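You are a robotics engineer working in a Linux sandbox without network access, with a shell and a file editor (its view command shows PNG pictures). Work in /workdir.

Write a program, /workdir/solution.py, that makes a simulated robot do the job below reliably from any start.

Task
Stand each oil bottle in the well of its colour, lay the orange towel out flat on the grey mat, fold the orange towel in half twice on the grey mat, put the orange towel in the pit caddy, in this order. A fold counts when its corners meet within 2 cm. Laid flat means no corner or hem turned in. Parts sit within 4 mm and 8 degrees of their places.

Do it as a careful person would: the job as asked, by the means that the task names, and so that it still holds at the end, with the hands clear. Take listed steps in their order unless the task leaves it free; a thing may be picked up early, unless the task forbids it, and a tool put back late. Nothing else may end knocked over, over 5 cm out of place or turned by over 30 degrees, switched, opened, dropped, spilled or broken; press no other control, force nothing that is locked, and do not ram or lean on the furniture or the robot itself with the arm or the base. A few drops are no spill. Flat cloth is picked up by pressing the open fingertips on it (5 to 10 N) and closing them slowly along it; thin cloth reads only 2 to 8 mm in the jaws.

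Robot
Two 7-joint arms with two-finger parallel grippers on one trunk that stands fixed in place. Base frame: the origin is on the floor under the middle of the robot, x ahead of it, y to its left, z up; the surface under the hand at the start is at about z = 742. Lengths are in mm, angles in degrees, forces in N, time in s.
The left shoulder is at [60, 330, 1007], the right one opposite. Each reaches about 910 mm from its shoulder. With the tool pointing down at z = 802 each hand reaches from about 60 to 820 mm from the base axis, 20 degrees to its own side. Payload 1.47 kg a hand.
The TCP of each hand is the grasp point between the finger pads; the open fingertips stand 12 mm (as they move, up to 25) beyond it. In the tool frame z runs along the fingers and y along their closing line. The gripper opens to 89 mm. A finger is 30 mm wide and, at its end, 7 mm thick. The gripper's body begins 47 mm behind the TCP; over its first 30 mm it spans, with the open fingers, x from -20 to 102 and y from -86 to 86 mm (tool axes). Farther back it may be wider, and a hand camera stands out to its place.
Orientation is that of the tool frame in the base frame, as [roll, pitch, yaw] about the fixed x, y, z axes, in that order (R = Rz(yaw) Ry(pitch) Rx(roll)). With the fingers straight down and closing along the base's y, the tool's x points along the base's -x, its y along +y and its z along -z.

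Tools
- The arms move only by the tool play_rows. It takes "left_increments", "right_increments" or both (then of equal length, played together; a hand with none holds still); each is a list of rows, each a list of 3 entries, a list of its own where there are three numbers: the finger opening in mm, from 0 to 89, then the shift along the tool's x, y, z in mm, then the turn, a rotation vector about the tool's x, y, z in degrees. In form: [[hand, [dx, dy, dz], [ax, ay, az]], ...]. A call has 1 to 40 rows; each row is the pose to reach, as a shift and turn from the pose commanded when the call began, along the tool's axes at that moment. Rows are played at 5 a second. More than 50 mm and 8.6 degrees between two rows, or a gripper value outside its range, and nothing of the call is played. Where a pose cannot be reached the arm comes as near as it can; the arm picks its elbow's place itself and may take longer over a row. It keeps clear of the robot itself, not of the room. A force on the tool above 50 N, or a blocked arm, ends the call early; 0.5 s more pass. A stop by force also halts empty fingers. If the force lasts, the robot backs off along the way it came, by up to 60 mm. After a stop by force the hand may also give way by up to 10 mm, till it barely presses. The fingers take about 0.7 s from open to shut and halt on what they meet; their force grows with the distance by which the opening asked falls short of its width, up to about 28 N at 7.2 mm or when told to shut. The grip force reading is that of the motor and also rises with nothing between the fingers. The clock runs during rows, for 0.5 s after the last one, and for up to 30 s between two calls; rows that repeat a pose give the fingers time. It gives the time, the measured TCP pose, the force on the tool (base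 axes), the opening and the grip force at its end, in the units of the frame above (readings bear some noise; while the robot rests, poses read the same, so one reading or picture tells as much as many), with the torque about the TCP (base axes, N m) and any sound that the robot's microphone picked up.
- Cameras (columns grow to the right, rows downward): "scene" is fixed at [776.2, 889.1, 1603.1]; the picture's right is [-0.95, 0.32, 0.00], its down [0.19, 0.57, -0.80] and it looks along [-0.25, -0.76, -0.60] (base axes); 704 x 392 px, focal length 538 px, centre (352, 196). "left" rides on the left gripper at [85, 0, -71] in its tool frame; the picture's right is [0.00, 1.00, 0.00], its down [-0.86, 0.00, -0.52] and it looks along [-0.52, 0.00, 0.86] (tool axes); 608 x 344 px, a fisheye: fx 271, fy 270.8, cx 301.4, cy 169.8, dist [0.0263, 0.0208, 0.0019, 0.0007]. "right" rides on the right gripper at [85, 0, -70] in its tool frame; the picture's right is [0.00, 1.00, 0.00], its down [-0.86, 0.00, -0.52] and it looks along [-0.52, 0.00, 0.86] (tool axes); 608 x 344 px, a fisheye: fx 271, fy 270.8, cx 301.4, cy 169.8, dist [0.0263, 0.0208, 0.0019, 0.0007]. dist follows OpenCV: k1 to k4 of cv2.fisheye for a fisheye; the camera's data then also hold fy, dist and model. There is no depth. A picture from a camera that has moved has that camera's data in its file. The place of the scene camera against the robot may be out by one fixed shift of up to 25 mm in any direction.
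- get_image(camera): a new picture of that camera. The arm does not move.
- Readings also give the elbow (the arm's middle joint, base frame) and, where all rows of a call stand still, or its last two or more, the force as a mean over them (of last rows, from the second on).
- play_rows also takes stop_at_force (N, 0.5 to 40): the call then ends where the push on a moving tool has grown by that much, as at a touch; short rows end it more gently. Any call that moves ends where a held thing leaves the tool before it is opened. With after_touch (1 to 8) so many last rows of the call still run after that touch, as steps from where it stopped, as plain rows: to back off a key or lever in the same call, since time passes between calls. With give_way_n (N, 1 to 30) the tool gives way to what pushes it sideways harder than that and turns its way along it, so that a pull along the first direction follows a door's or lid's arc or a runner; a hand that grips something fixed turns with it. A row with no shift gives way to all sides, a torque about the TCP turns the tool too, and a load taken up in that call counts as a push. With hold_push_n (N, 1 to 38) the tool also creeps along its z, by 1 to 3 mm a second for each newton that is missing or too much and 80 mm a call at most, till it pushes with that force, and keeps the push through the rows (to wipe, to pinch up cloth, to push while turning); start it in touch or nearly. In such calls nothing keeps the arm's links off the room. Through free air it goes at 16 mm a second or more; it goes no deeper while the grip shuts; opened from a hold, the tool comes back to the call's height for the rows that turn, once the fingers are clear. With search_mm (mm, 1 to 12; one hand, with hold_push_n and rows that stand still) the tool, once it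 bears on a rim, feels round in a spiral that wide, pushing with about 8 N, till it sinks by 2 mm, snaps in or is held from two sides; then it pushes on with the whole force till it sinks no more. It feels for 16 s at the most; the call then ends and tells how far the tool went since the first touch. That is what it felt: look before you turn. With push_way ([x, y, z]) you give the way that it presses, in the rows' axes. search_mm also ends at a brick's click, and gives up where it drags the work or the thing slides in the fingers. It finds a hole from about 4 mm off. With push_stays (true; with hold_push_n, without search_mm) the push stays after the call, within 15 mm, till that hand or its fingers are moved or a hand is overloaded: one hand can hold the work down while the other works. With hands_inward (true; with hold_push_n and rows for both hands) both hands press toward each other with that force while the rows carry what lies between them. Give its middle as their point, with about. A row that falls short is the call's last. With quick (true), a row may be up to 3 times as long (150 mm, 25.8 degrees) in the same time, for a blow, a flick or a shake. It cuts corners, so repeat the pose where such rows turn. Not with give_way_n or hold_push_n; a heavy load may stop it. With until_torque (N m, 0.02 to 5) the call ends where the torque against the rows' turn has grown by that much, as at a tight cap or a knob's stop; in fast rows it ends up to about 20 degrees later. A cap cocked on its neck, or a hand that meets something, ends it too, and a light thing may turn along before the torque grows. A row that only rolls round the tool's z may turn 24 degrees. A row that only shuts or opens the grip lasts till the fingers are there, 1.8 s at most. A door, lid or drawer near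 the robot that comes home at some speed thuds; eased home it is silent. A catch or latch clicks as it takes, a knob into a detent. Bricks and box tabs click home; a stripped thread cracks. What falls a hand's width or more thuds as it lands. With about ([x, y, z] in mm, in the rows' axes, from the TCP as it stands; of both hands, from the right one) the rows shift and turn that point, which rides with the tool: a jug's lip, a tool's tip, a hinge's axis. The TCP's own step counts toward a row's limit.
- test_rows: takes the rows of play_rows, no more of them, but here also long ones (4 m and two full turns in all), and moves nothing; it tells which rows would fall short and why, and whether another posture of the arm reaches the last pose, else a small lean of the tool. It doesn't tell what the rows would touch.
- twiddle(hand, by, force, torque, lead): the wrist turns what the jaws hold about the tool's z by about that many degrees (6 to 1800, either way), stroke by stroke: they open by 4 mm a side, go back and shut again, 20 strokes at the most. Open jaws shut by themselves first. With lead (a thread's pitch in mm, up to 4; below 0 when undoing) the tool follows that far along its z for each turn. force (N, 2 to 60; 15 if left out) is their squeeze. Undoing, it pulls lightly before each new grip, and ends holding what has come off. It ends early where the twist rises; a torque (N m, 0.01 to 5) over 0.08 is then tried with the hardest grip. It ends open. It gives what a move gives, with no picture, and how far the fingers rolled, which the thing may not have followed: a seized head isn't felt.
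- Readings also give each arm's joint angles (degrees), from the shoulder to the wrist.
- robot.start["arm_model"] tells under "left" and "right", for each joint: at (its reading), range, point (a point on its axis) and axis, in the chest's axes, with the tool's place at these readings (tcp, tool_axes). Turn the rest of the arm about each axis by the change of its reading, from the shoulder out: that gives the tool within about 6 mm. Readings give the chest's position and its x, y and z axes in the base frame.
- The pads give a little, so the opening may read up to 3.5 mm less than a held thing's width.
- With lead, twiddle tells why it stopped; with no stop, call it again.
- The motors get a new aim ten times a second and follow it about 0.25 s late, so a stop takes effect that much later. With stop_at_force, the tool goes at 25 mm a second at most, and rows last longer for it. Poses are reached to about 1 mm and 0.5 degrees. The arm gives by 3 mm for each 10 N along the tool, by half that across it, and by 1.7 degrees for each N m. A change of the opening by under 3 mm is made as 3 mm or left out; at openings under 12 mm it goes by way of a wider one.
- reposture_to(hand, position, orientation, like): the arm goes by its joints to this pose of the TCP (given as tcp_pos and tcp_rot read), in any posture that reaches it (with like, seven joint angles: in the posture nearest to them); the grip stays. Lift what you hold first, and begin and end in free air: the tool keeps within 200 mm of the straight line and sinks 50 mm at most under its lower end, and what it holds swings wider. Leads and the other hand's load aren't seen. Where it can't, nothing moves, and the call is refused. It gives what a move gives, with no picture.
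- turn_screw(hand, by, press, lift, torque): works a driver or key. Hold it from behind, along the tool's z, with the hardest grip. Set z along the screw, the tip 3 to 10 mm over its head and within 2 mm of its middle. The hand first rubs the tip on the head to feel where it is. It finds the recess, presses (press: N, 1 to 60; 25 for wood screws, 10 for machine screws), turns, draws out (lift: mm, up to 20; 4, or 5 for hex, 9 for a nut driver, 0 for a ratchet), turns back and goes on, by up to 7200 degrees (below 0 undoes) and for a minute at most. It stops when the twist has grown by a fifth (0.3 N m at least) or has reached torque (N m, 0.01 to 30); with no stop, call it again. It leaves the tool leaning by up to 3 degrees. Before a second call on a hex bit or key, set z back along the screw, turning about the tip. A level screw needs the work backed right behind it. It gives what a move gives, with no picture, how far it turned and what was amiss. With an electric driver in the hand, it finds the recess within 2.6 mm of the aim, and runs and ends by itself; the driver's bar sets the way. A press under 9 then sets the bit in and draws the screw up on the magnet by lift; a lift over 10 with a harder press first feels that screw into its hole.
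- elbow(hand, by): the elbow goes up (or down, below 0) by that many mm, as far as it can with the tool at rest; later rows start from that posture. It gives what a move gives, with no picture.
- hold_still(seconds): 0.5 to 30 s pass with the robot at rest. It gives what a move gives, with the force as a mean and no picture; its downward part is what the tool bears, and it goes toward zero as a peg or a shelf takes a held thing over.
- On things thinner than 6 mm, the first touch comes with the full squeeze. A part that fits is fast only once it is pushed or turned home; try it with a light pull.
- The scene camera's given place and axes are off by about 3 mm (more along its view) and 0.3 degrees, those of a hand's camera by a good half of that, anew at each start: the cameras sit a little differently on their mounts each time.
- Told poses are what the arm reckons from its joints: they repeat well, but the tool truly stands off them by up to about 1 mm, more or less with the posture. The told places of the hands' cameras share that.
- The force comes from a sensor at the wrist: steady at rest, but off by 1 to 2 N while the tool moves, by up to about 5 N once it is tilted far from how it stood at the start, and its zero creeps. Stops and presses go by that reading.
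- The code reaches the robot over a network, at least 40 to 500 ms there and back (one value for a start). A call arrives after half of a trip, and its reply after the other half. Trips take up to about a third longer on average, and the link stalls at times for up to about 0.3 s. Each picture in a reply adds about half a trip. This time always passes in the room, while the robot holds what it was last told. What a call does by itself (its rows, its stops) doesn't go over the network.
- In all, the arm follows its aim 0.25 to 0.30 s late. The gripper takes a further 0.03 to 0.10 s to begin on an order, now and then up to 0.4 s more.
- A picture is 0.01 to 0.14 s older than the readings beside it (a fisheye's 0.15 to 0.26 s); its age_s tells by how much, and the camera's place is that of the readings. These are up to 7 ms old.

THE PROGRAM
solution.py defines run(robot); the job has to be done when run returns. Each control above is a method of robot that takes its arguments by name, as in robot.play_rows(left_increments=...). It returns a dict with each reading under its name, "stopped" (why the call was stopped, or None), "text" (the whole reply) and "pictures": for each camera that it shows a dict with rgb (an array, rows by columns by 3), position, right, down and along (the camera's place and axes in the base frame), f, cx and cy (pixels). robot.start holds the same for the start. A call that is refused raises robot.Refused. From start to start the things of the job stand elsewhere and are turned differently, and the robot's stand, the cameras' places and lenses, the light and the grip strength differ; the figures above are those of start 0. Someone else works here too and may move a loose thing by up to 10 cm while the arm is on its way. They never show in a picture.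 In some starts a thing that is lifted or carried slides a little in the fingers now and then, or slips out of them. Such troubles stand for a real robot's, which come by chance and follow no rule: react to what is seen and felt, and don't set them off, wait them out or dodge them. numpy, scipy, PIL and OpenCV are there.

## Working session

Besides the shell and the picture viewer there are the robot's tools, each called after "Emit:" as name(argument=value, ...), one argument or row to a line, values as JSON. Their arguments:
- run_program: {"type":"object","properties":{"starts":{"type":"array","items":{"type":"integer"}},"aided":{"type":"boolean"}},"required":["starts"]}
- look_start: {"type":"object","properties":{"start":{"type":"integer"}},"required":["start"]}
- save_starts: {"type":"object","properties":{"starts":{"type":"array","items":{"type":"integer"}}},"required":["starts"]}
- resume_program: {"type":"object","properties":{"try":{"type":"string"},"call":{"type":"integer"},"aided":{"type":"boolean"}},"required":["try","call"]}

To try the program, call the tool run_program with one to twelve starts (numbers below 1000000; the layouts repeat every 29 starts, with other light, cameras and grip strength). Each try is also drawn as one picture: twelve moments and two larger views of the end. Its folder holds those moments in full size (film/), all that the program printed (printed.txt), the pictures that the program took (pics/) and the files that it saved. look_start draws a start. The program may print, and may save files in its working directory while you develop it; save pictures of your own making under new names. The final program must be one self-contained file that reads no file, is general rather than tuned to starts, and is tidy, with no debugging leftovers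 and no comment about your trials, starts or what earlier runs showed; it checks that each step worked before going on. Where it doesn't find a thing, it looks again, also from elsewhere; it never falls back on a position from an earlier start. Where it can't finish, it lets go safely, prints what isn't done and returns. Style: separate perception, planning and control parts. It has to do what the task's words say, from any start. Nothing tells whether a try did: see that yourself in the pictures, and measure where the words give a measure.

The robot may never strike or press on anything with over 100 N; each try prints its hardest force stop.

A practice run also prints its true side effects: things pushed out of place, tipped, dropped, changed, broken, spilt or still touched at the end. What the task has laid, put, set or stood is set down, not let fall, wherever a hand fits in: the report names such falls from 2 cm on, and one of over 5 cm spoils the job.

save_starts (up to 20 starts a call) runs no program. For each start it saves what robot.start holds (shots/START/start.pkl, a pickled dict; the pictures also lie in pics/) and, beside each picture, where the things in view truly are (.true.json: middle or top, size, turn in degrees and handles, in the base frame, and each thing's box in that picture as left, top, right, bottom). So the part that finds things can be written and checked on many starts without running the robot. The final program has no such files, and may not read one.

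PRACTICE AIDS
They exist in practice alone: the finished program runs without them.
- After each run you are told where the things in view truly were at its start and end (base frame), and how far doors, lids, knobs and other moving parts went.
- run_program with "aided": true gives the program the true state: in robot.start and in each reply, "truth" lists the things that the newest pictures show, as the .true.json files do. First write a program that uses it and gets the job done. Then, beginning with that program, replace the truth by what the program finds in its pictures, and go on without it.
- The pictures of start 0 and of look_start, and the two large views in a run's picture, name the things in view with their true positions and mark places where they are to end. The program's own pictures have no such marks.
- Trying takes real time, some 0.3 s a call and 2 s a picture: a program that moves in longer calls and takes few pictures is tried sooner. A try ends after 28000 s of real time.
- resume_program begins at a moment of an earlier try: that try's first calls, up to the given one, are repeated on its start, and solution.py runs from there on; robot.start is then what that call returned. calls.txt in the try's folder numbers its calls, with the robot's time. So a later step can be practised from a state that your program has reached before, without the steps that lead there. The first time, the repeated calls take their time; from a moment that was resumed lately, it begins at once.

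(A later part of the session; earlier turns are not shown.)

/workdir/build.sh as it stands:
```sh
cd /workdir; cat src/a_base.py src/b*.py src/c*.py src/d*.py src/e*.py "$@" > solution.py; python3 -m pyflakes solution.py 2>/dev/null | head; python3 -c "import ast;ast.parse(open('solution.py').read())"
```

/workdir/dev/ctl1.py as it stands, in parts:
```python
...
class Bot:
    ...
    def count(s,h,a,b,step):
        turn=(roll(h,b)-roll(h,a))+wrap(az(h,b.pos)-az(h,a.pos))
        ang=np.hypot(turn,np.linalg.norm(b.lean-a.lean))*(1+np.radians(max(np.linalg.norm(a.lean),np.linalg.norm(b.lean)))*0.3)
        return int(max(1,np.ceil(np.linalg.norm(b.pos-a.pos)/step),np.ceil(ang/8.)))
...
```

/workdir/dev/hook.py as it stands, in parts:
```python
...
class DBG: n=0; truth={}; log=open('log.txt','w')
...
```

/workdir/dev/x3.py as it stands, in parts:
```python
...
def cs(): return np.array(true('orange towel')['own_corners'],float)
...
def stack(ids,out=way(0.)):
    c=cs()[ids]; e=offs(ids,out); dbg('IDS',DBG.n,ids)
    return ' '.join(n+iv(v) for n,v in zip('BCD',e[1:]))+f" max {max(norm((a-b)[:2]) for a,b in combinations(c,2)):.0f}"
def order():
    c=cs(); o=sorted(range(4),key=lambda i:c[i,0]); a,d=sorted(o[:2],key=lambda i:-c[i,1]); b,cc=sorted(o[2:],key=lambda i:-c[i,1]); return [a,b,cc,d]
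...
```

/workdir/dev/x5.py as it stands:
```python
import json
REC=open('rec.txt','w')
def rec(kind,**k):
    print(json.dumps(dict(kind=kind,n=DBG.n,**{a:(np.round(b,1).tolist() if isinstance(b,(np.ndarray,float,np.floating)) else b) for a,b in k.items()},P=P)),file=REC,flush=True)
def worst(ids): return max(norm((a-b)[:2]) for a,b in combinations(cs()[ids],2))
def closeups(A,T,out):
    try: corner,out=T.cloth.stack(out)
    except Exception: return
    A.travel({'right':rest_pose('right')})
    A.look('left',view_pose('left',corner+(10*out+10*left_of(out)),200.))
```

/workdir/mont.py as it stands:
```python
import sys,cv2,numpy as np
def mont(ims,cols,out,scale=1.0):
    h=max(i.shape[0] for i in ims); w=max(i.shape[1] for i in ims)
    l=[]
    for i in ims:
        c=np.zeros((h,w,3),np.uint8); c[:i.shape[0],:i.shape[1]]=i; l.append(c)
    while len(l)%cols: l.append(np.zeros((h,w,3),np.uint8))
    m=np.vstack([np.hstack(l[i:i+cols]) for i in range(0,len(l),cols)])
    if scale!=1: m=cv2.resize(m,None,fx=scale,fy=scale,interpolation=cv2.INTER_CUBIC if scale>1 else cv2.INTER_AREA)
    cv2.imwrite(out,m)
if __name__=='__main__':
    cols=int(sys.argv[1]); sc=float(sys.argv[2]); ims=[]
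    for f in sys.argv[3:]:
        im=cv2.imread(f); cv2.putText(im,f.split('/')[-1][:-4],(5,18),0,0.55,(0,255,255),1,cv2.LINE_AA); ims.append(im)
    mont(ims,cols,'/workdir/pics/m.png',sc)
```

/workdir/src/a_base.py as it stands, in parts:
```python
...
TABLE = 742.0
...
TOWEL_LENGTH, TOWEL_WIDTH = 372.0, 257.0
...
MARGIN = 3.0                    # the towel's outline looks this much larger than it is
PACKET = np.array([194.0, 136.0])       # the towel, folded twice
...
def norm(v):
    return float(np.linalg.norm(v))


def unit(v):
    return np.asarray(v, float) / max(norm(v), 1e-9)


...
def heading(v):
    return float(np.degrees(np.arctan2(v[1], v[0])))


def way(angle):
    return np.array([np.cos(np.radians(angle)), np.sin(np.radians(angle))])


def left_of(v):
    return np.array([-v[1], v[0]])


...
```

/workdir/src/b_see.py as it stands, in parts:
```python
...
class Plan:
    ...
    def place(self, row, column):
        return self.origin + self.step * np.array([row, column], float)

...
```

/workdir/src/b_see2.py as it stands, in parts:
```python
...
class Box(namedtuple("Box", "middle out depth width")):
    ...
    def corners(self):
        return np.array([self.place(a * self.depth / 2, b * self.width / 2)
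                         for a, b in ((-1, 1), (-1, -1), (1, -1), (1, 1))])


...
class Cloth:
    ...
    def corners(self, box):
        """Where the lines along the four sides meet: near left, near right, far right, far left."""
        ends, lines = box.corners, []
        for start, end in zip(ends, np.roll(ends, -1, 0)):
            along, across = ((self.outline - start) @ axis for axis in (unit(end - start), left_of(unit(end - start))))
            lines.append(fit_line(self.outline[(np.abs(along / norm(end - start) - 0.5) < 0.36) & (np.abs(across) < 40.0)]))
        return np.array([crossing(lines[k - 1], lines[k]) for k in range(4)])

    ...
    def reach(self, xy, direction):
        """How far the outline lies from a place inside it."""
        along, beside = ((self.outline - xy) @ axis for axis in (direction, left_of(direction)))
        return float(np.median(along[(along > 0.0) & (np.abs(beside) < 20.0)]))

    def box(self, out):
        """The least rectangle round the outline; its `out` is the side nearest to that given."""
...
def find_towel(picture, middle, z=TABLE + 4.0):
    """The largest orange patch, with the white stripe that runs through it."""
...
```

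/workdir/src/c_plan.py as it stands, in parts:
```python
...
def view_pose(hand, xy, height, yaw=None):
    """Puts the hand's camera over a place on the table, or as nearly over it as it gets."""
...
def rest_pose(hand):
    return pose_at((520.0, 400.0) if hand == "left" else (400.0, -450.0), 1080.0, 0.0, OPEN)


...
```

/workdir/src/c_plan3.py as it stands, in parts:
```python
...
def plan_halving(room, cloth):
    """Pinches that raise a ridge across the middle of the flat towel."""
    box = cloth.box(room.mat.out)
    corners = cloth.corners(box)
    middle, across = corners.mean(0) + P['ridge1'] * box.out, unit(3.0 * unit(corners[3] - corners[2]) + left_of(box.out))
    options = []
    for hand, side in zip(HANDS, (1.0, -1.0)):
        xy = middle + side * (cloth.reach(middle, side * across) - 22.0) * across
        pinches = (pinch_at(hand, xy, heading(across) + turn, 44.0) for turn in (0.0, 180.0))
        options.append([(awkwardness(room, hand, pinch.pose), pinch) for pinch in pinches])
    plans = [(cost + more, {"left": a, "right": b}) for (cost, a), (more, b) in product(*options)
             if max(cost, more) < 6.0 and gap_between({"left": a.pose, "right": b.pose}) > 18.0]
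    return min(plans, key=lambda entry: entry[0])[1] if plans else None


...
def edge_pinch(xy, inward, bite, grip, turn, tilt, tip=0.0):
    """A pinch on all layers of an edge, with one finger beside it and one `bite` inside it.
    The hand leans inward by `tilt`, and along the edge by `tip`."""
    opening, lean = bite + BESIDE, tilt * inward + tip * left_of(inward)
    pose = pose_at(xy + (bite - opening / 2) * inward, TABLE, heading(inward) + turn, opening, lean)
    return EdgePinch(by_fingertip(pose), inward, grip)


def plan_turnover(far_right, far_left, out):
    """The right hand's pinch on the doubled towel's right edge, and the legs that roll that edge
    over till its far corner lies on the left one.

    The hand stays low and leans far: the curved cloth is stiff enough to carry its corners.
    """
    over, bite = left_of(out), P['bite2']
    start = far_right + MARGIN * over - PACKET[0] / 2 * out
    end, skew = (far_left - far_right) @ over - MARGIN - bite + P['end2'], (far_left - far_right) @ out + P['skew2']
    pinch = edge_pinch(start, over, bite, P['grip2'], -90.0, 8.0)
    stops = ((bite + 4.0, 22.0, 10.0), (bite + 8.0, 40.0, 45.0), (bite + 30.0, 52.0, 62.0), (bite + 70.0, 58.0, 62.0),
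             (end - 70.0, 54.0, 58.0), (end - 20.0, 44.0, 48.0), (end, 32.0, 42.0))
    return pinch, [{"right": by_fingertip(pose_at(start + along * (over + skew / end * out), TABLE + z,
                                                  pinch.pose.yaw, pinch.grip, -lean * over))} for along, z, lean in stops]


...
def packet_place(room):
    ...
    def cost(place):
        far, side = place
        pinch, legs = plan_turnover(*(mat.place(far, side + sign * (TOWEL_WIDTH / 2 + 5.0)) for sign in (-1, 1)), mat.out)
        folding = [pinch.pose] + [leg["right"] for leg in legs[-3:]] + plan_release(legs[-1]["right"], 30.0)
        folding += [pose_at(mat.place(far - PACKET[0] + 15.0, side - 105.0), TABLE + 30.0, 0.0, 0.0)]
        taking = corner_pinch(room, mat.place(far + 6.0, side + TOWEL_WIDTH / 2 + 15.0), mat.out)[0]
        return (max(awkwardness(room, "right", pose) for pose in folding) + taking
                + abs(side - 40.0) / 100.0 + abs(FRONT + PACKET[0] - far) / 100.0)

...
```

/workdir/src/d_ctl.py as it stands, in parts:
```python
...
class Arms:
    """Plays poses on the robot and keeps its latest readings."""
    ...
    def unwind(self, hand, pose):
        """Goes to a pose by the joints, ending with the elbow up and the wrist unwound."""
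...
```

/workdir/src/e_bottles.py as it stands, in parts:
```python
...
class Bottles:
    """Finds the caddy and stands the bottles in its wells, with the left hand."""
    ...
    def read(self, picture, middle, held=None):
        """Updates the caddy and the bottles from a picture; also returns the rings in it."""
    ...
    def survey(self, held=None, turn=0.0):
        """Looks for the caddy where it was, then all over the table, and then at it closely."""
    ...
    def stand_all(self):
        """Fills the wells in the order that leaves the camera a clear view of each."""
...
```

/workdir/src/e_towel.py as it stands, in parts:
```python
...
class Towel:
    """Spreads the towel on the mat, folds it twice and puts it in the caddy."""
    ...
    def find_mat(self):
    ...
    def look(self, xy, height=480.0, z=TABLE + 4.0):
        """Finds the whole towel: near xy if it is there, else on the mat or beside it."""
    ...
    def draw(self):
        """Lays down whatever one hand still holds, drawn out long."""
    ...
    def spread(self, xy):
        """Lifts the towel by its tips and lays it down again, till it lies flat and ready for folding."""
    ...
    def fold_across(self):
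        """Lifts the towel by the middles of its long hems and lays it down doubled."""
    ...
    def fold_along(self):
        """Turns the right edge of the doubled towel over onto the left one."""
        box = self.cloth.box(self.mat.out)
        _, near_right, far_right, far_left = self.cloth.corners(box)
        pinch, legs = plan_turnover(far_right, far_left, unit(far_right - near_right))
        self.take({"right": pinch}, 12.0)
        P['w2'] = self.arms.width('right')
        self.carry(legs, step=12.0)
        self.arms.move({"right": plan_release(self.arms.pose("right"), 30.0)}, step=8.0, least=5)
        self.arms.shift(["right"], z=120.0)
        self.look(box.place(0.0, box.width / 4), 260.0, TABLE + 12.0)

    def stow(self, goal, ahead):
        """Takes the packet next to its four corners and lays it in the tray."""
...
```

Emit:
resume_program(
  try="080_start543800",
  call=171,
  aided=true,
)

```text
start 543800: the program ran to its end; ended at 408 s after 72 calls; force stops 0; side effects: none; picture: runs/081_start543800/film.png
truly, at the start (base frame, mm): pit caddy middle [678.0, 102.0, 761.0], turned 78.0 degrees; green capped oil middle [740.0, 146.0, 792.0], turned 78.0 degrees; yellow capped oil middle [718.0, 37.0, 794.0], turned 78.0 degrees; red capped oil middle [686.0, 129.0, 792.0], turned 78.0 degrees; blue capped oil middle [729.0, 92.0, 793.0], turned 78.0 degrees; purple capped oil middle [674.0, 74.0, 793.0], turned 78.0 degrees; orange towel middle [418.0, 245.0, 761.0], its own corners [[423.0, 201.0, 743.0], [518.0, 280.0, 748.0], [478.0, 308.0, 784.0], [381.0, 90.0, 761.0]], 29% lying open; grey mat top [615.0, -155.0, 741.0], turned 90.0 degrees; pit caddy top [658.0, 106.0, 745.0], turned -102.0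 degrees
truly, at the end (base frame, mm): pit caddy middle [678.0, 102.0, 761.0], turned 78.0 degrees; green capped oil middle [775.0, 10.0, 794.0], turned 93.0 degrees; yellow capped oil middle [782.0, 44.0, 793.0], turned 91.0 degrees; red capped oil middle [790.0, 79.0, 793.0], turned 87.0 degrees; blue capped oil middle [797.0, 113.0, 793.0], turned 90.0 degrees; purple capped oil middle [803.0, 149.0, 792.0], turned 90.0 degrees; orange towel middle [502.0, -155.0, 748.0], its own corners [[592.0, -283.0, 752.0], [588.0, -26.0, 744.0], [585.0, -17.0, 749.0], [603.0, -274.0, 749.0]], 53% lying open; grey mat top [615.0, -155.0, 741.0], turned 90.0 degrees; pit caddy top [658.0, 106.0, 745.0], turned -102.0 degrees; folded club t-shirt middle [495.0, -505.0, 771.0], turned -89.0 degrees; folded club t-shirt middle [505.0, -501.0, 750.0], turned -91.0 degrees
truly, parts that move: brown spares carton right bottom flap turns from 90 (shut) to 0 (open) degrees: -0 at the start, -0 to -0 on the way, -0 at the end; brown spares carton back bottom flap turns from 90 (shut) to 0 (open) degrees: 0 at the start, 0 to 0 on the way, 0 at the end; brown spares carton right wall turns from 90 (shut) to 0 (open) degrees: 2 at the start, 2 to 2 on the way, 2 at the end; brown spares carton back wall turns from 90 (shut) to 0 (open) degrees: 178 at the start, 178 to 178 on the way, 178 at the end
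ids [1, 2, 3, 0]
BA (-2,9) CD (10,8) [4] 192x266
 F 3 g 0 d (0,10) got (-1,9,0) z7 f (0,-1,3) moved A(-1,9,0) B(-1,10,0) C(5,9,0) D(5,8,0) | BA (-2,10) CD (10,9) DA (9,-257)
 F 3 g 0 d (0,-10) got (2,-9,0) z14 f (1,2,4) moved A(7,-9,0) B(7,-9,0) C(3,-9,0) D(2,-9,1) | BA (-2,10) CD (11,9) DA (4,-257)
 F 5 g 40 d (0,10) got (0,9,0) z8 f (0,-2,4) moved A(0,9,0) B(0,9,0) C(3,10,0) D(3,9,0) | BA (-2,10) CD (11,10) DA (7,-257)
 F 5 g 40 d (0,-10) got (0,-10,0) z11 f (0,2,4) moved A(6,-12,0) B(6,-12,0) C(0,-12,0) D(0,-11,-1) | BA (-2,10) CD (11,9) DA (1,-256)
 F 2 g 0 d (0,10) got (0,10,0) z7 f (0,-1,2) moved A(-2,10,0) B(-2,9,0) C(6,11,0) D(6,10,0) | BA (-2,9) CD (11,10) DA (9,-256)
 F 2 g 0 d (0,-10) got (1,-8,0) z12 f (1,1,2) moved A(7,-8,0) B(7,-7,0) C(-1,-9,0) D(-1,-8,0) | BA (-2,10) CD (11,9) DA (1,-256)
 F 2 g 60 d (0,10) got (0,10,0) z5 f (0,-1,2) moved A(0,11,0) B(-1,10,0) C(3,10,0) D(3,10,1) | BA (-3,9) CD (11,9) DA (4,-257)
```

```bash
cd /workdir && cat > dev/an5.py <<'EOF'
import sys,glob,json,pickle,re; sys.path.insert(0,'/workdir/dev')
from show import *
rows=[]
for run in sys.argv[1:]:
  for f in sorted(glob.glob(f'/workdir/runs/{run}*/rec.txt')):
    R=[json.loads(l) for l in open(f)]
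    for i,r in enumerate(R):
        if r['kind']!='two' or R[i-1]['kind']!='one': continue
        one=R[i-1]; c1=np.array(one['c'])[:,:2]; c2=np.array(r['c'])[:,:2]
        p=pickle.load(open(glob.glob(f[:-7]+f"v_{one['n']:02d}_*")[0],'rb'))['pic']
        cl=find_towel(p,c1.mean(0)-[90,0],TABLE+6); box=cl.box(way(0.)); q=cl.corners(box); out=unit(q[2]-q[1]); M=np.array([out,left_of(out)]).T
        o=q[2]+MARGIN*left_of(out); P_=r['P']
        a,b=(c1-o)@M,(c2-o)@M; FL=(q[3]-o)@M; NL=(q[0]-o)@M; NR=(q[1]-o)@M
        end=FL[1]+P_['end2'] if 'grip2' in P_ else P_['end2']; skew=FL[0]+P_['skew2'] if 'grip2' in P_ else 0
        s=lambda v:'(%3.0f,%3.0f)'%tuple(v)
        m=lambda k:(b[k,0]-a[k,0]-skew,b[k,1]+a[k,1]-end)
        print(f[18:-8].ljust(12),one['n'],'g',int(P_.get('grip2',0)),'w%4.1f'%P_['w2'],'hd %4.1f'%heading(out),'1:',*[n+s(v) for n,v in zip('ABCD',a)],'FL',s(FL),'NL',s(NL),'NR',s(NR),'| dA',s(b[0]-a[0]),'mC',s(m(2)),'mD',s(m(3)),'err',s((b[2]+b[3]-b[0]-b[1])/2))
        rows.append([*(b[0]-a[0]),*m(2),*m(3),*((b[2]+b[3]-b[0]-b[1])/2)])
print(np.mean(rows,0).round(1),np.std(rows,0).round(1))
EOF
python3 dev/an5.py 080; python3 dev/an5.py 075
```

```text
start130576  26 g 0 w12.0 hd -1.0 1: A(-15,253) B(-11,261) C( -6,  5) D(-15, -3) FL ( -9,264) NL (-196,253) NR (-194, -3) | dA (  3,  1) mC ( -7,  1) mD ( -1,-21) err ( -4, -5)
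start130576  40 g 0 w10.0 hd -0.4 1: A( -9,257) B( -3,255) C( -3, -2) D(-13, -0) FL (  0,259) NL (-190,254) NR (-191, -3) | dA (  1,  0) mC ( -7,-10) mD ( -0,-28) err (  2,-15)
start245288  30 g 0 w12.0 hd -1.4 1: A(-16,256) B( -7,259) C( -7,  2) D(-18, -3) FL ( -3,261) NL (-194,256) NR (-192, -3) | dA (  1,  0) mC ( -5,  0) mD ( -1,-19) err (  1, -5)
start245288  43 g 0 w10.8 hd  0.7 1: A( -7,256) B(  1,254) C( -4, -1) D(-14, -1) FL (  6,259) NL (-187,258) NR (-194, -3) | dA (  1, -2) mC (-11, -4) mD ( -4,-21) err ( -0, -6)
start430037  37 g 6 w11.2 hd -0.3 1: A(-10,249) B( -3,255) C( -5, -1) D(-13, -6) FL (  3,261) NL (-191,258) NR (-191, -3) | dA (  1, -1) mC ( -7,-10) mD (  0,-35) err (  5, -8)
start430037  54 g 0 w11.2 hd  0.0 1: A(-10,248) B( -4,255) C( -4,  0) D(-16, -7) FL ( -0,261) NL (-192,257) NR (-193, -3) | dA (  2, -1) mC ( -4, -4) mD (  3,-25) err (  3, -1)
start451673  28 g 6 w 9.5 hd -2.9 1: A(-18,250) B(-14,263) C( -3,  9) D(-12, -6) FL (-12,269) NL (-200,254) NR (-191, -3) | dA (  1, -2) mC (-10,  5) mD ( -7,-22) err ( -4,  4)
start451673  41 g 6 w 9.2 hd -2.8 1: A(-19,252) B(-17,261) C( -4,  6) D(-15, -4) FL (-13,268) NL (-202,255) NR (-193, -3) | dA (  3, -4) mC (-12,  8) mD ( -7,-24) err ( -9,  7)
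start473702  29 g 0 w 9.2 hd -0.3 1: A(-18,255) B( -4,257) C( -5,  1) D(-15, -1) FL (  1,262) NL (-193,257) NR (-192, -3) | dA (  2, -3) mC ( -5, -2) mD (  0,-22) err (  7, -3)
start473702  51 g 6 w12.8 hd  2.1 1: A( -9,253) B(  1,256) C( -5,  0) D(-19, -4) FL (  8,260) NL (-184,259) NR (-192, -3) | dA (  1, -2) mC ( -6, -6) mD (  6,-27) err (  7, -7)
start543800  30 g 6 w13.9 hd -1.8 1: A(-15,252) B( -6,256) C( -3, -1) D(-17, -4) FL ( -2,259) NL (-192,256) NR (-188, -3) | dA (  2,  0) mC ( -2, -5) mD (  3,-25) err (  6, -8)
start543800  50 g 6 w12.8 hd -2.4 1: A(-18,252) B(-10,256) C( -5, -1) D(-29, -4) FL ( -4,259) NL (-197,253) NR (-188, -3) | dA (  2, -1) mC ( -4, -3) mD ( -1,-19) err ( -3, -2)
start62857   25 g 6 w12.0 hd  1.0 1: A( -2,255) B(  2,257) C( -3,  2) D(-10, -2) FL (  5,260) NL (-187,259) NR (-191, -3) | dA ( -0, -3) mC ( -2, -8) mD (  3,-28) err (  7,-12)
start62857   41 g 0 w13.1 hd -0.1 1: A( -9,257) B( -2,254) C( -3, -2) D(-11, -0) FL (  1,258) NL (-192,258) NR (-190, -3) | dA (  1, -4) mC ( -4, -7) mD ( -1,-22) err (  5, -7)
start726039  26 g 6 w 9.2 hd -1.8 1: A(-19,255) B(-16,264) C( -7, 10) D(-16,  1) FL (-13,265) NL (-203,253) NR (-193, -3) | dA (  2, -3) mC ( -8,  3) mD ( -3,-22) err ( -6, -5)
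start726039  41 g 6 w12.4 hd -1.5 1: A(-11,255) B( -7,263) C( -0,  5) D(-12, -2) FL ( -4,264) NL (-193,252) NR (-190, -3) | dA (  3,  0) mC ( -5, -2) mD ( -0,-23) err (  2, -9)
start728692  26 g 0 w12.0 hd -0.0 1: A( -9,255) B( -1,256) C( -3, -1) D(-16, -1) FL (  3,258) NL (-190,255) NR (-192, -3) | dA (  2,  2) mC ( -3, -7) mD (  4,-22) err (  6,-14)
start728692  40 g 6 w12.0 hd -1.5 1: A(-10,253) B(-13,261) C( -5,  6) D(-17, -5) FL ( -7,264) NL (-195,257) NR (-193, -3) | dA (  1, -3) mC ( -6, -6) mD (  2,-31) err ( -1, -9)
start765275  29 g 6 w10.4 hd  0.0 1: A( -6,250) B( -2,251) C( -2, -6) D(-15, -7) FL (  1,257) NL (-189,255) NR (-192, -3) | dA (  1, -1) mC ( -5,-12) mD (  4,-33) err (  3,-10)
start765275  41 g 0 w 9.1 hd  0.4 1: A( -5,250) B( -1,254) C( -3, -4) D(-14, -6) FL (  3,257) NL (-188,255) NR (-192, -3) | dA (  1, -1) mC ( -6,-12) mD (  2,-33) err (  2,-11)
start808192  28 g 0 w 9.0 hd -2.2 1: A(-16,254) B(-14,264) C( -5,  7) D(-18, -4) FL (-10,270) NL (-202,257) NR (-194, -3) | dA (  1, -3) mC ( -6,  0) mD ( -1,-26) err ( -2, -0)
start808192  48 g 0 w 9.6 hd  0.7 1: A( -6,252) B(  2,254) C( -2, -2) D(-17, -3) FL (  4,260) NL (-191,260) NR (-194, -3) | dA (  1, -0) mC ( -1, -8) mD ( -1,-21) err (  3, -6)
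[  1.5  -1.4  -5.6  -3.9   0.1 -25.    1.3  -6. ] [0.8 1.6 2.8 5.2 3.2 4.5 4.4 5.2]
start104     29 g 0 w 8.0 hd -1.3 1: A(-17,254) B( -7,256) C( -4,  0) D(-16, -3) FL ( -2,259) NL (-193,256) NR (-191, -3) | dA (  2, -2) mC ( -7,  2) mD ( -6,-21) err ( -7,  5)
start106     24 g 0 w10.8 hd -0.4 1: A( -5,252) B(  1,254) C( -1,  1) D(-15, -3) FL (  2,261) NL (-190,259) NR (-197, -3) | dA (  2, -5) mC (-10, -1) mD (  0,-20) err (-13,  7)
start107     26 g 0 w12.0 hd -2.2 1: A(-18,255) B(-14,266) C( -1, 11) D(-12, -1) FL ( -9,270) NL (-199,254) NR (-191, -3) | dA (  2, -4) mC ( -6,  1) mD ( -5,-19) err (  2, -5)
start109     28 g 0 w 7.6 hd -2.5 1: A(-20,250) B(-17,266) C( -4, 10) D(-12, -5) FL (-12,268) NL (-197,253) NR (-188, -3) | dA (  1,  0) mC (-10,  3) mD ( -8,-20) err (  1, -3)
start110     31 g 0 w 9.2 hd  0.2 1: A( -5,252) B( -2,258) C( -4,  2) D(-16, -6) FL (  3,260) NL (-187,254) NR (-191, -3) | dA (  2, -2) mC ( -7,  3) mD ( -3,-21) err (-13,  5)
start111     28 g 0 w13.7 hd -2.2 1: A(-18,255) B(-15,264) C( -5, 11) D(-13, -0) FL (-10,269) NL (-202,256) NR (-193, -3) | dA (  2, -1) mC ( -9,  4) mD ( -4,-21) err ( -1, -7)
start112     32 g 0 w12.8 hd -1.6 1: A(-13,255) B(-10,260) C( -7,  8) D(-13, -1) FL ( -6,265) NL (-195,257) NR (-194, -3) | dA (  3, -3) mC ( -6,  9) mD ( -2,-15) err ( -6,  3)
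start113     33 g 0 w 8.4 hd -0.4 1: A(-15,254) B( -1,258) C( -6,  6) D(-12, -2) FL (  2,260) NL (-193,257) NR (-191, -3) | dA (  2, -5) mC ( -7,  2) mD (  1,-27) err ( -4, -1)
start114     27 g 0 w 9.0 hd -1.6 1: A(-16,253) B(-12,264) C( -3,  9) D(-15, -2) FL ( -9,271) NL (-202,259) NR (-197, -3) | dA (  2, -4) mC (-10,  2) mD ( -3,-25) err ( -3, -5)
start115     28 g 0 w 9.2 hd -1.7 1: A(-24,251) B(-16,265) C( -5, 12) D(-17, -2) FL (-13,267) NL (-199,252) NR (-191, -3) | dA (  2, -2) mC (-51,-33) mD (  0,-17) err (-19,-21)
[  2.1  -2.8 -12.3  -0.9  -2.8 -20.5  -6.4  -2.2] [ 0.5  1.6 13.1 10.9  2.8  3.3  6.3  7.8]
```

```bash
cd /workdir && cat > dev/an6.py <<'EOF'
import sys,glob,json,pickle,re; sys.path.insert(0,'/workdir/dev')
from show import *
D=[]
for run in sys.argv[1:]:
  for f in sorted(glob.glob(f'/workdir/runs/{run}*/rec.txt')):
    R=[json.loads(l) for l in open(f)]
    for i,r in enumerate(R):
        if r['kind']!='two' or R[i-1]['kind']!='one': continue
        one=R[i-1]; c1=np.array(one['c'])[:,:2]; c2=np.array(r['c'])[:,:2]
        if norm(c2[2]-c2[3])>35: continue
        p=pickle.load(open(glob.glob(f[:-7]+f"v_{one['n']:02d}_*")[0],'rb'))['pic']
        cl=find_towel(p,c1.mean(0)-[90,0],TABLE+6); box=cl.box(way(0.)); q=cl.corners(box); out=unit(q[2]-q[1]); M=np.array([out,left_of(out)]).T
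        o=q[2]+MARGIN*left_of(out); P_=r['P']
        a,b=(c1-o)@M,(c2-o)@M; FL=(q[3]-o)@M; NL=(q[0]-o)@M; NR=(q[1]-o)@M
        end=FL[1]+P_['end2'] if 'grip2' in P_ else P_['end2']; skew=FL[0]+P_['skew2'] if 'grip2' in P_ else 0
        end,skew=P_.get('e_',end),P_.get('s_',skew)
        d=dict(end=end-262,skew=skew,FLx=FL[0],FLy=FL[1]-262,NLx=NL[0]+193,NLy=NL[1]-256,NRx=NR[0]+192,bite=P_['bite2']-53,g=P_.get('grip2',0),w=P_['w2']-11,hd=heading(out))
        for k,n in enumerate('ABCD'):
            for j,ax in enumerate('xy'): d[n+'1'+ax]=a[k,j]; d[n+'2'+ax]=b[k,j]
        D.append(d)
G={k:np.array([d[k] for d in D],float) for k in D[0]}
def reg(y,xs):
    Y=eval(y,{},G); X=np.column_stack([eval(x,{},G) for x in xs]+[np.ones(len(Y))]); c=np.linalg.lstsq(X,Y,rcond=None)[0]; e=Y-X@c
    s=np.sqrt(e@e/(len(Y)-X.shape[1])); se=s*np.sqrt(np.diag(np.linalg.pinv(X.T@X)))
    print(y,'=',' '.join(f'{a:+.2f}({b:.2f})*{x}' for a,b,x in zip(c,se,xs+['1'])),f' sd {s:.1f} (raw {Y.std():.1f})')
if __name__=='__main__':
    reg('(C2y+D2y)/2',['end','skew','(C1y+D1y)/2','bite'])
    reg('(C2y+D2y)/2',['end','skew','C1y','D1y','bite','g','w'])
    reg('(C2x+D2x)/2',['end','skew','(C1x+D1x)/2','(C1y+D1y)/2','NRx'])
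    reg('(A2y+B2y)/2',['FLy','NLy','FLx'])
    reg('(A2x+B2x)/2',['FLx','NLx','FLy'])
    reg('(C2y+D2y-A2y-B2y)/2',['end','skew','FLy','NLy','FLx'])
    reg('(C2x+D2x-A2x-B2x)/2',['end','skew','FLy','NLx','FLx','NRx'])
    reg('B1y-A1y',['FLy','NLy','FLx','NLx','NRx'])
    reg('B1y-A1y',['FLy','NLy'])
    reg('B1y-A1y+C2y-D2y',['B1y-A1y','w','g'])
    reg('B1x-A1x',['FLx-NLx','NRx','FLy','NLy'])
    reg('C1x-D1x',['FLx-NLx','NRx','FLy','NLy'])
    reg('B1y-A1y',['C1x-D1x-B1x+A1x'])
EOF
python3 dev/an6.py 075 080
```

```text
(C2y+D2y)/2 = +1.08(0.32)*end -0.25(0.19)*skew -0.44(0.27)*(C1y+D1y)/2 -0.89(0.73)*bite +250.65(1.14)*1  sd 3.1 (raw 5.6)
(C2y+D2y)/2 = +1.42(0.38)*end -0.30(0.18)*skew -0.48(0.24)*C1y -0.07(0.32)*D1y -0.50(0.85)*bite -0.34(0.25)*g +0.53(0.38)*w +252.60(1.71)*1  sd 3.0 (raw 5.6)
(C2x+D2x)/2 = -0.17(0.23)*end +1.22(0.13)*skew +0.72(0.20)*(C1x+D1x)/2 +0.02(0.20)*(C1y+D1y)/2 +0.04(0.20)*NRx -7.13(2.18)*1  sd 2.2 (raw 8.3)
(A2y+B2y)/2 = +0.35(0.20)*FLy -0.58(0.28)*NLy +0.08(0.17)*FLx +254.09(0.54)*1  sd 2.3 (raw 2.7)
(A2x+B2x)/2 = +0.50(0.17)*FLx +0.34(0.20)*NLx +0.01(0.15)*FLy -6.24(0.48)*1  sd 2.0 (raw 5.1)
(C2y+D2y-A2y-B2y)/2 = +1.26(0.60)*end -0.60(0.37)*skew -0.62(0.50)*FLy +0.48(0.46)*NLy +0.27(0.39)*FLx -1.15(2.73)*1  sd 3.7 (raw 5.8)
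(C2x+D2x-A2x-B2x)/2 = -0.06(0.37)*end +1.21(0.23)*skew +0.32(0.31)*FLy -0.25(0.24)*NLx -0.29(0.29)*FLx +0.64(0.23)*NRx -7.25(1.77)*1  sd 2.3 (raw 5.4)
B1y-A1y = +0.99(0.19)*FLy -0.25(0.31)*NLy -0.18(0.26)*FLx +0.28(0.24)*NLx +0.37(0.22)*NRx +4.57(0.64)*1  sd 2.1 (raw 4.5)
B1y-A1y = +0.85(0.09)*FLy -0.52(0.19)*NLy +4.90(0.39)*1  sd 2.1 (raw 4.5)
B1y-A1y+C2y-D2y = +0.48(0.11)*B1y-A1y -0.89(0.28)*w +0.47(0.17)*g +17.38(0.75)*1  sd 2.5 (raw 4.0)
B1x-A1x = +1.07(0.29)*FLx-NLx +0.39(0.28)*NRx -0.20(0.13)*FLy -0.20(0.34)*NLy +7.96(0.73)*1  sd 2.6 (raw 3.5)
C1x-D1x = +0.48(0.39)*FLx-NLx +0.05(0.37)*NRx -0.11(0.17)*FLy -0.46(0.45)*NLy +12.09(0.98)*1  sd 3.5 (raw 3.4)
B1y-A1y = +0.30(0.17)*C1x-D1x-B1x+A1x +3.73(1.20)*1  sd 4.4 (raw 4.5)
```

```bash
cd /workdir && grep -n -B16 "^pic 32" runs/080_start808192/log.txt | cut -c1-230; cat dev/pk.py; python3 dev/pk.py 6 080 130576:27,30 245288:31,34,47 451673:29,32,45 62857:29,45 728692:30,44 765275:33,45 808192:29,32,52 473702:55
```

```text
329-   . 476.0 play l5 [382.5, 9.7, 900.6] F[0.0, -0.9, -0.6] w14.7/9.8 q[9, 11, 33, 115, 4, 66, -49] e[155, 286, 1285]   
330-   . 478.1 play l7 [328.3, -28.6, 1006.8] F[-0.2, -0.5, -0.4] w14.4/9.2 q[14, -7, 38, 116, 4, 69, -40] e[58, 296, 1302]   
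331-   . 479.9 play l5 [329.7, -27.4, 1102.1] F[-0.1, -0.7, -0.5] w14.4/9.2 q[14, -7, 36, 101, 4, 84, -40] e[56, 298, 1303]   
332-   . 483.2 play l12 [572.5, 234.2, 1101.7] F[-0.2, -0.5, -0.6] w14.4/8.9 q[-2, 10, 15, 84, -3, 87, -78] e[158, 321, 1287]   
333-   . 484.9 hold {'seconds': 1.0}  
334-   . 488.2 play l12 [559.9, 225.2, 968.7] F[-0.1, -0.5, -0.3] w14.4/9.2 q[-2, 8, 15, 107, -2, 65, -77] e[152, 320, 1290]   
335-   . 489.6 play l3 [561.7, 227.3, 944.5] F[-0.2, -0.8, -0.2] w14.4/9.5 q[-2, 10, 14, 110, -3, 61, -77] e[158, 320, 1288]   
336-   . 491.5 play l6 [590.0, 248.9, 886.3] F[-0.3, -0.7, 0.0] w14.4/9.2 q[-3, 18, 13, 108, -5, 54, -78] e[198, 326, 1270]   
337-   . 493.4 play l6 [622.9, 274.2, 839.1] F[-0.1, -0.4, 0.1] w14.4/9.4 q[-4, 27, 11, 104, -7, 50, -80] e[238, 333, 1244]   
338-   . 495.1 play l5 [650.1, 293.6, 803.3] F[-0.2, -0.9, 0.4] w14.4/9.9 q[-5, 34, 10, 98, -8, 48, -82] e[269, 339, 1219]   
339-   . 496.2 play l2 [658.9, 302.1, 791.9] F[-0.6, -1.1, 1.8] w14.7/9.5 q[-6, 37, 10, 95, -8, 48, -83] e[277, 343, 1209]   
340-   . 497.6 play l6 [659.1, 301.9, 788.6] F[-0.3, -0.8, 2.9] w14.7/10.5 q[-6, 38, 10, 95, -8, 48, -83] e[279, 343, 1208] {'stop_at_force': 2.0} stopped in row 3 (left hand): the force on the tool changed by as much as was asked
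341-   . 501.1 play l14 [682.6, 301.2, 776.9] F[-2.0, -0.4, 4.1] w61.4/0.1 q[-5, 43, 10, 88, -8, 50, -83] e[298, 342, 1185] {'hold_push_n': 5.0}  
342-   . 502.8 play l5 [681.7, 301.1, 825.6] F[-0.2, -0.6, -0.1] w61.4/0.2 q[-5, 38, 10, 87, -8, 56, -84] e[283, 341, 1204]   
343-   . 504.2 play l3 [681.1, 301.4, 924.4] F[-0.2, -0.3, -0.9] w61.4/0.0 q[-6, 33, 11, 80, -6, 69, -84] e[261, 340, 1226]   
344-   . 507.9 play l15 [557.3, 269.1, 925.3] F[-0.4, -0.1, 0.0] w86.7/0.1 q[1, -3, 6, 136, 0, 26, 0] e[96, 324, 1302]   
345:pic 32 left [[693, 319, 776], [709, 315, 748], [707, 327, 755], [706, 332, 771]] 0.27
import sys,glob; sys.path.insert(0,'/workdir/dev')
from show import *
# pk.py COLS RUN start:n,n ...
ims=[]
for a in sys.argv[3:]:
    s,ns=a.split(':')
    for n in ns.split(','):
        ims.append(show(glob.glob(f'/workdir/runs/{sys.argv[2]}_start{s}/v_{int(n):02d}_*')[0],half=(125,int(os.environ.get("W",105))),step=float(os.environ.get("S",0.8))))
mont(ims,int(sys.argv[1]),'/workdir/pics/m.png',1)
```

View /workdir/pics/m.png

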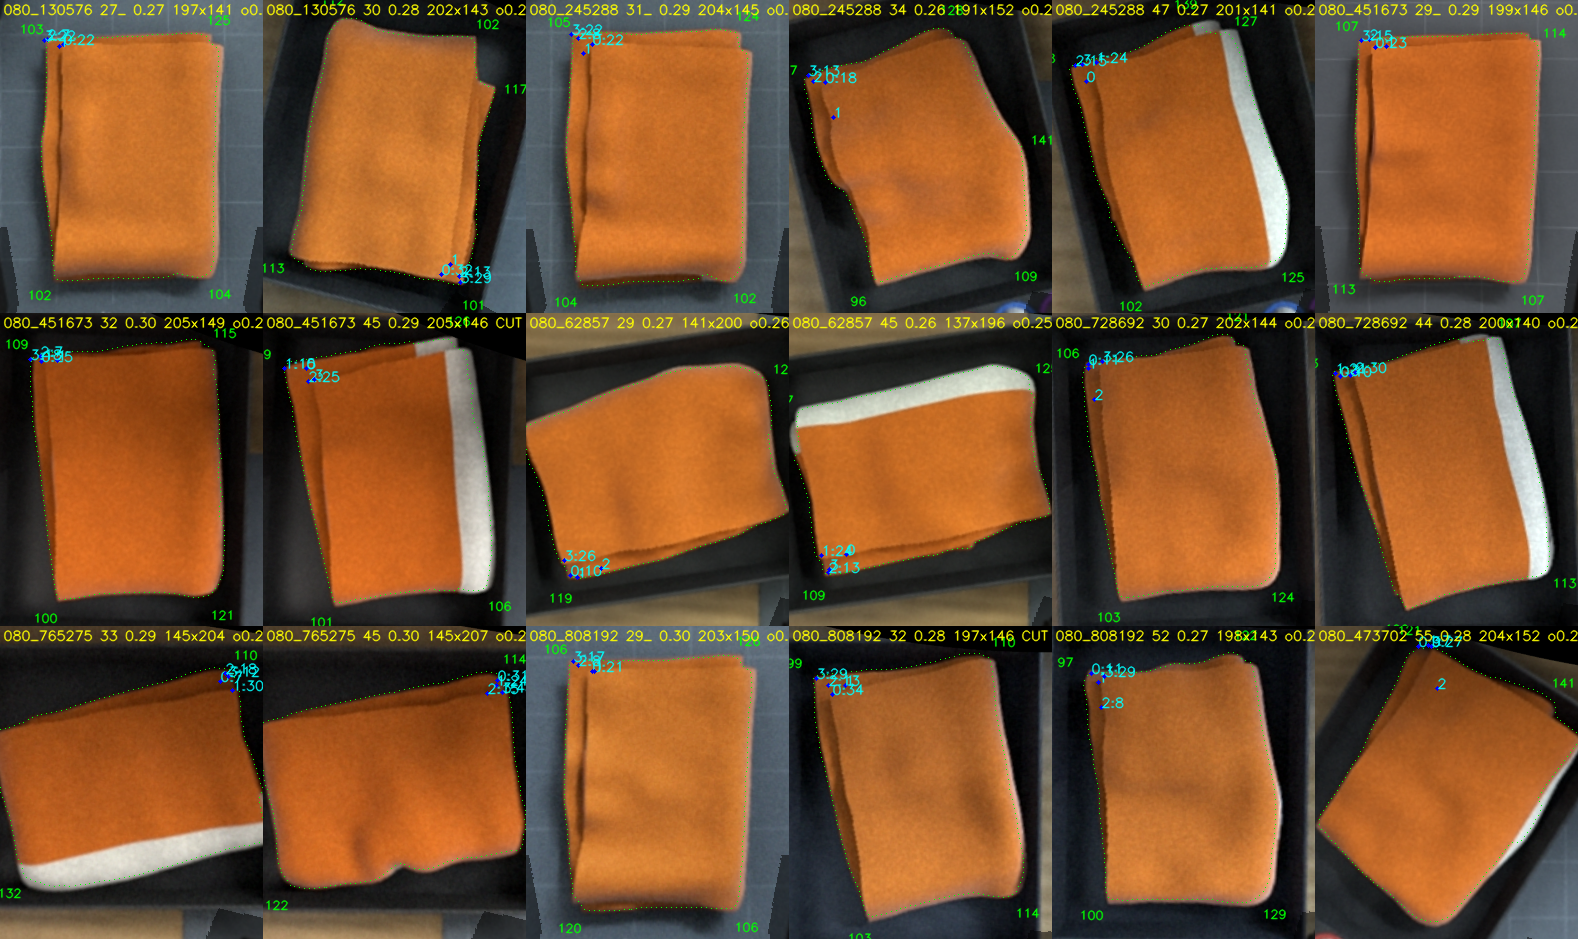

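```bash
cd /workdir && cat > dev/an7.py <<'EOF'
import sys,glob,json,re,numpy as np
def way(a): return np.array([np.cos(np.radians(a)),np.sin(np.radians(a))])
def off(c,a):
    c=np.array(c); o=way(a); return (c[:,:2]-c[0,:2])@np.array([o,[-o[1],o[0]]]).T
s=lambda e:' '.join('%s(%3d,%3d)'%(n,*np.round(v)) for n,v in zip('BCD',e[1:]))
mx=lambda e:np.linalg.norm(e[:,None]-e,axis=2).max()
out=[]
for run in sys.argv[1:]:
  for f in sorted(glob.glob(f'/workdir/runs/{run}*/rec.txt')):
    L=open(f[:-7]+'log.txt').read().splitlines()
    for l in open(f):
        r=json.loads(l)
        if r['kind'] not in('stow','setback'): continue
        i=[k for k,x in enumerate(L) if x.startswith(f"pic {r['n']} ")][0]
        if r['kind']=='stow':
            j=max(k for k in range(i) if 'hold_push_n\': 12' in L[k])
        else: j=max(k for k in range(len(L)) if 'hold_push_n\': 12' in L[k] and k<i+22); i=j+8
        ws=[re.search(r' w([\d.]+)/([\d.]+)',x).groups() for x in L[j:i] if ' play l' in x]
        ws=[float(w) for w,g in ws if float(w)<30]
        a,b=(off(r['before'],r['out0']),off(r['c'],r['out'])) if r['kind']=='stow' else (np.zeros((4,2)),)*2
        P=r['P']
        out.append((P['grip3'],P['bite3'],ws[-2],f"{f[23:-8]:7} {r['n']:2} k{r.get('k','-')} g{P['grip3']:2.0f} b{P['bite3']:.0f} a{P['aside3']:.0f} w "+' '.join(f'{w:4.1f}' for w in ws[:4]+ws[-2:-1])+f" | {s(a)} {mx(a):2.0f}| d {s(b-a)} > {mx(b):3.0f}"))
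for o in sorted(out): print(o[-1])
EOF
python3 dev/an7.py 080
```

```text
543800  34 k2 g12 b50 a31 w 15.1 13.6 13.6 13.3 12.8 | B(  9,  4) C( 15,  3) D(  6,-14) 19| d B( 15,106) C(  9,108) D( 10,107) > 113
62857   29 k2 g12 b50 a31 w 16.8 14.4 14.4 14.4 13.1 | B(  4,  3) C( 10, -2) D(  9,-19) 22| d B( 16, -2) C( 13, -1) D( 10,  1) >  26
726039  45 k2 g12 b50 a31 w 15.2 13.6 13.6 13.6 13.1 | B(  4,  8) C(  7,  2) D(  0,-12) 20| d B( 77, 49) C( 73, 53) D( 74, 58) >  99
130576  43 k- g12 b50 a31 w 14.8 13.2 13.2 13.2 13.2 | B(  0,  0) C(  0,  0) D(  0,  0)  0| d B(  0,  0) C(  0,  0) D(  0,  0) >   0
245288  34 k2 g12 b50 a31 w 15.6 14.4 13.5 13.5 13.2 | B( 10,  3) C(  9,  4) D(  2,-11) 17| d B( 22,  2) C( 26,  2) D( 22,  5) >  36
430037  41 k2 g12 b50 a31 w 14.7 13.6 13.6 13.2 13.2 | B(  8,  6) C(  9,  5) D(  8,-15) 21| d B( 75, 68) C( 68, 70) D( 65, 69) > 112
451673  45 k2 g12 b50 a31 w 15.3 13.6 13.6 13.6 13.3 | B(  2,  8) C( -4, 22) D(-11,  0) 23| d B(  7, -3) C( 12, -2) D(  3,  1) >  25
543800  54 k2 g12 b50 a31 w 15.1 13.6 13.6 13.6 13.3 | B(  7,  4) C( 11,  6) D(-10, -6) 24| d B( 22, -5) C( 16,  0) D( 21, -3) >  29
62857   45 k2 g12 b50 a31 w 16.0 14.7 14.7 14.4 13.6 | B(  8, -2) C( 11,  0) D(  7,-17) 18| d B(  7, 11) C(  3,  9) D(  6, 10) >  18
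130576  30 k2 g12 b50 a31 w 16.8 15.6 15.6 15.1 13.7 | B(  4,  8) C( -1,  6) D( -4, -8) 18| d B(  2, -1) C(  6, -2) D(  3, -3) >  19
473702  55 k2 g12 b50 a31 w 16.0 14.5 14.5 13.9 13.9 | B( 11,  3) C( 14,  3) D( 12,-14) 18| d B( 15, 20) C(  7, 26) D(  7, 30) >  35
726039  30 k2 g12 b50 a31 w 17.2 15.6 15.6 15.6 14.0 | B(  3,  8) C( -3,  7) D( -7, -9) 20| d B( -1,  5) C(  1,  9) D(  1, 15) >  16
430037  57 k- g12 b50 a31 w 14.3 12.3 14.3 | B(  0,  0) C(  0,  0) D(  0,  0)  0| d B(  0,  0) C(  0,  0) D(  0,  0) >   0
765275  45 k2 g12 b50 a31 w 16.4 15.1 15.1 14.8 14.3 | B(  4,  4) C(  6,  1) D(  4,-18) 22| d B(  1, -2) C( -3,  3) D( -5, 10) >  13
245288  47 k2 g12 b50 a31 w 15.9 15.3 15.3 15.3 14.7 | B(  9, -1) C(  6,  2) D(  3,-15) 17| d B(  4,  0) C(  5,  0) D(  2, -1) >  19
808192  32 k2 g12 b50 a31 w 16.3 14.7 14.7 14.4 14.7 | B(  3, 11) C(  4, 13) D( -5, -2) 17| d B( -3,  1) C( -4,  4) D(-10,  9) >  18
808192  52 k2 g12 b50 a31 w 15.7 14.7 14.4 14.7 14.7 | B(  8,  4) C( 14,  2) D(  0,-10) 18| d B( 13, -4) C( 13,  2) D( 17,  1) >  27
473702  33 k2 g12 b50 a31 w 15.6 14.8 14.8 14.8 14.8 | B( 14,  3) C( 16,  7) D( 11,-11) 19| d B( 54, 56) C( 46, 57) D( 48, 59) >  90
728692  30 k2 g12 b50 a31 w 16.4 15.2 15.2 15.2 14.8 | B(  8,  1) C( 13, -6) D(  8,-21) 22| d B( 18, -1) C( 13,  4) D( 13,  6) >  26
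451673  32 k2 g12 b50 a31 w 17.3 15.3 15.3 15.0 15.0 | B(  5, 13) C(  2, 17) D( -5,  5) 17| d B( -2,  0) C( -5,  1) D( -2,  4) >  18
765275  33 k2 g12 b50 a31 w 16.9 15.6 15.6 16.1 15.1 | B(  4,  1) C(  7,  1) D(  3,-19) 20| d B(  1,  0) C( -5,  2) D( -4,  6) >  16
728692  44 k2 g12 b50 a31 w 18.0 15.6 15.9 15.9 15.9 | B( -3,  9) C(  0,  3) D( -5,-12) 21| d B(  3, -2) C( -1,  5) D( -3,  4) >  17
```

```bash
cd /workdir && python3 - <<'EOF'
def sub(f,a,b):
    s=open(f).read(); assert s.count(a)==1,(f,a,s.count(a)); open(f,'w').write(s.replace(a,b))
sub('src/c_plan3.py','''        xy = middle + side * (cloth.reach(middle, side * across) - 22.0) * across
''','''        xy = middle + side * ((cloth.reach(middle, side * across) - 22.0) * across + P['skew1'] * box.out)
''')
sub('src/c_plan3.py','''def plan_turnover(far_right, far_left, out):
    """The right hand's pinch on the doubled towel's right edge, and the legs that roll that edge
    over till its far corner lies on the left one.
''','''def plan_turnover(corners):
    """The right hand's pinch on the doubled towel's right edge, and the legs that roll that edge
    over till its far corner lies on the left one.
''')
sub('src/c_plan3.py','''    over, bite = left_of(out), P['bite2']
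    start = far_right + MARGIN * over - PACKET[0] / 2 * out
    end, skew = (far_left - far_right) @ over - MARGIN - bite + P['end2'], (far_left - far_right) @ out + P['skew2']
    pinch = edge_pinch(start, over, bite, P['grip2'], -90.0, 8.0)
''','''    near_left, near_right, far_right, far_left = corners
    out, bite = unit(far_right - near_right), P['bite2']
    over = left_of(out)
    start = far_right + MARGIN * over - PACKET[0] / 2 * out
    skew = 0.66 * (far_left - far_right) @ out + P['skew2']
    end = ((near_left + far_left) / 2 - start) @ over + 0.23 * skew + P['end2'] - bite
    P['e_'], P['s_'] = float(end + bite), float(skew)
    pinch = edge_pinch(start, over, bite, 0.0, -90.0, 8.0)
''')
sub('src/c_plan3.py','''plan_turnover(*(mat.place(far, side + sign * (TOWEL_WIDTH / 2 + 5.0)) for sign in (-1, 1)), mat.out)''','''plan_turnover(Box(mat.place(far - PACKET[0] / 2, side), mat.out, PACKET[0], TOWEL_WIDTH + 6.0).corners)''')
sub('src/e_towel.py','''        _, near_right, far_right, far_left = self.cloth.corners(box)
        pinch, legs = plan_turnover(far_right, far_left, unit(far_right - near_right))
''','''        pinch, legs = plan_turnover(self.cloth.corners(box))
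''')
EOF
sed -i "s/^P=dict.*/P=dict(ridge1=4.,skew1=2.1,lean1=0.,bite2=52.,grip2=0.,end2=5.3,skew2=5.,bite3=50.,aside3=31.,tilt3=11.,grip3=12.,diag3=20.,op3=55.)/" dev/x3.py
cat > dev/e82.py <<'EOF'
def tray_looks(A,B,T):
    cad=B.caddy
    T.cloth=find_towel(A.look('left',view_pose('left',cad.tray+15*cad.inward,280.)),cad.tray,TABLE+14)
    return T.cloth.box(cad.inward).out
def run(robot):
    rng=np.random.default_rng(int(abs(robot.start['left_tcp_pos'][0]*10+robot.start['right_tcp_pos'][1]*1000)))
    A=Arms(robot)
    A.unwind('right',rest_pose('right')); A.unwind('left',rest_pose('left'))
    B=Bottles(A); B.stand_all()
    T=Towel(A,B); T.find_mat(); xy=T.mat.place(100.,400.); first=rng.integers(2)
    for rep in range(2):
      P.update(dict(lean1=65.,skew1=.6) if (rep+first)%2 else dict(lean1=0.,skew1=2.1))
      n0=DBG.n; T.spread(xy); ids=order(); rec('flat',ids=ids,c=cs()[ids],pics=DBG.n-n0,t=A.reading['time'])
      try:
        T.fold_across(); rec('one',ids=ids,c=cs()[ids]); T.fold_along(); rec('two',ids=ids,c=cs()[ids]); print('F%.0f'%worst(ids),end=' ')
        closeups(A,T,T.mat.out); rec('close',ids=ids,c=cs()[ids])
        home=T.cloth.stack(T.mat.out)[0]
        for k in (0,2):
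            xy=T.cloth.middle
            if worst(ids)>30: break
            P.update(grip3=float(rng.choice([0,12])),bite3=float(rng.choice([50,57]))); P['op3']=P['bite3']+5
            before=cs()[ids]; out0=T.cloth.box(T.mat.out).out; cad=B.caddy
            if k<2:
                T.stow(home,T.mat.out); T.look(xy,260.,TABLE+12); out=T.cloth.box(T.mat.out).out; goal=T.mat.out
            else:
                B.survey(); cad=B.caddy; goal=cad.inward
                T.stow(cad.tray+90.*cad.inward+72.*left_of(cad.inward),cad.inward); out=tray_looks(A,B,T); xy=cad.tray
            rec('stow',k=k,ids=ids,before=before,out0=np.array(heading(out0)),out=np.array(heading(out)),c=cs()[ids],tray=cad.tray,inw=np.array(heading(goal))); print('S%.0f'%worst(ids),end=' ')
            closeups(A,T,out); rec('close',ids=ids,c=cs()[ids])
        if A.reading['time']>900: break
      except Setback as e: print('setback',e,end=' '); rec('setback'); xy=T.draw()
EOF
sh build.sh dev/x3.py dev/x5.py dev/e82.py dev/hook.py; python3 -c "
import random; random.seed(2)
print([29*random.randrange(100,30000)+l for l in (0,1,2,3,4,5,7,8,10,11,12,15)])"
```

```text
[823078, 809710, 56639, 89932, 83553, 346004, 796840, 163568, 702274, 771643, 639317, 814277]
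```

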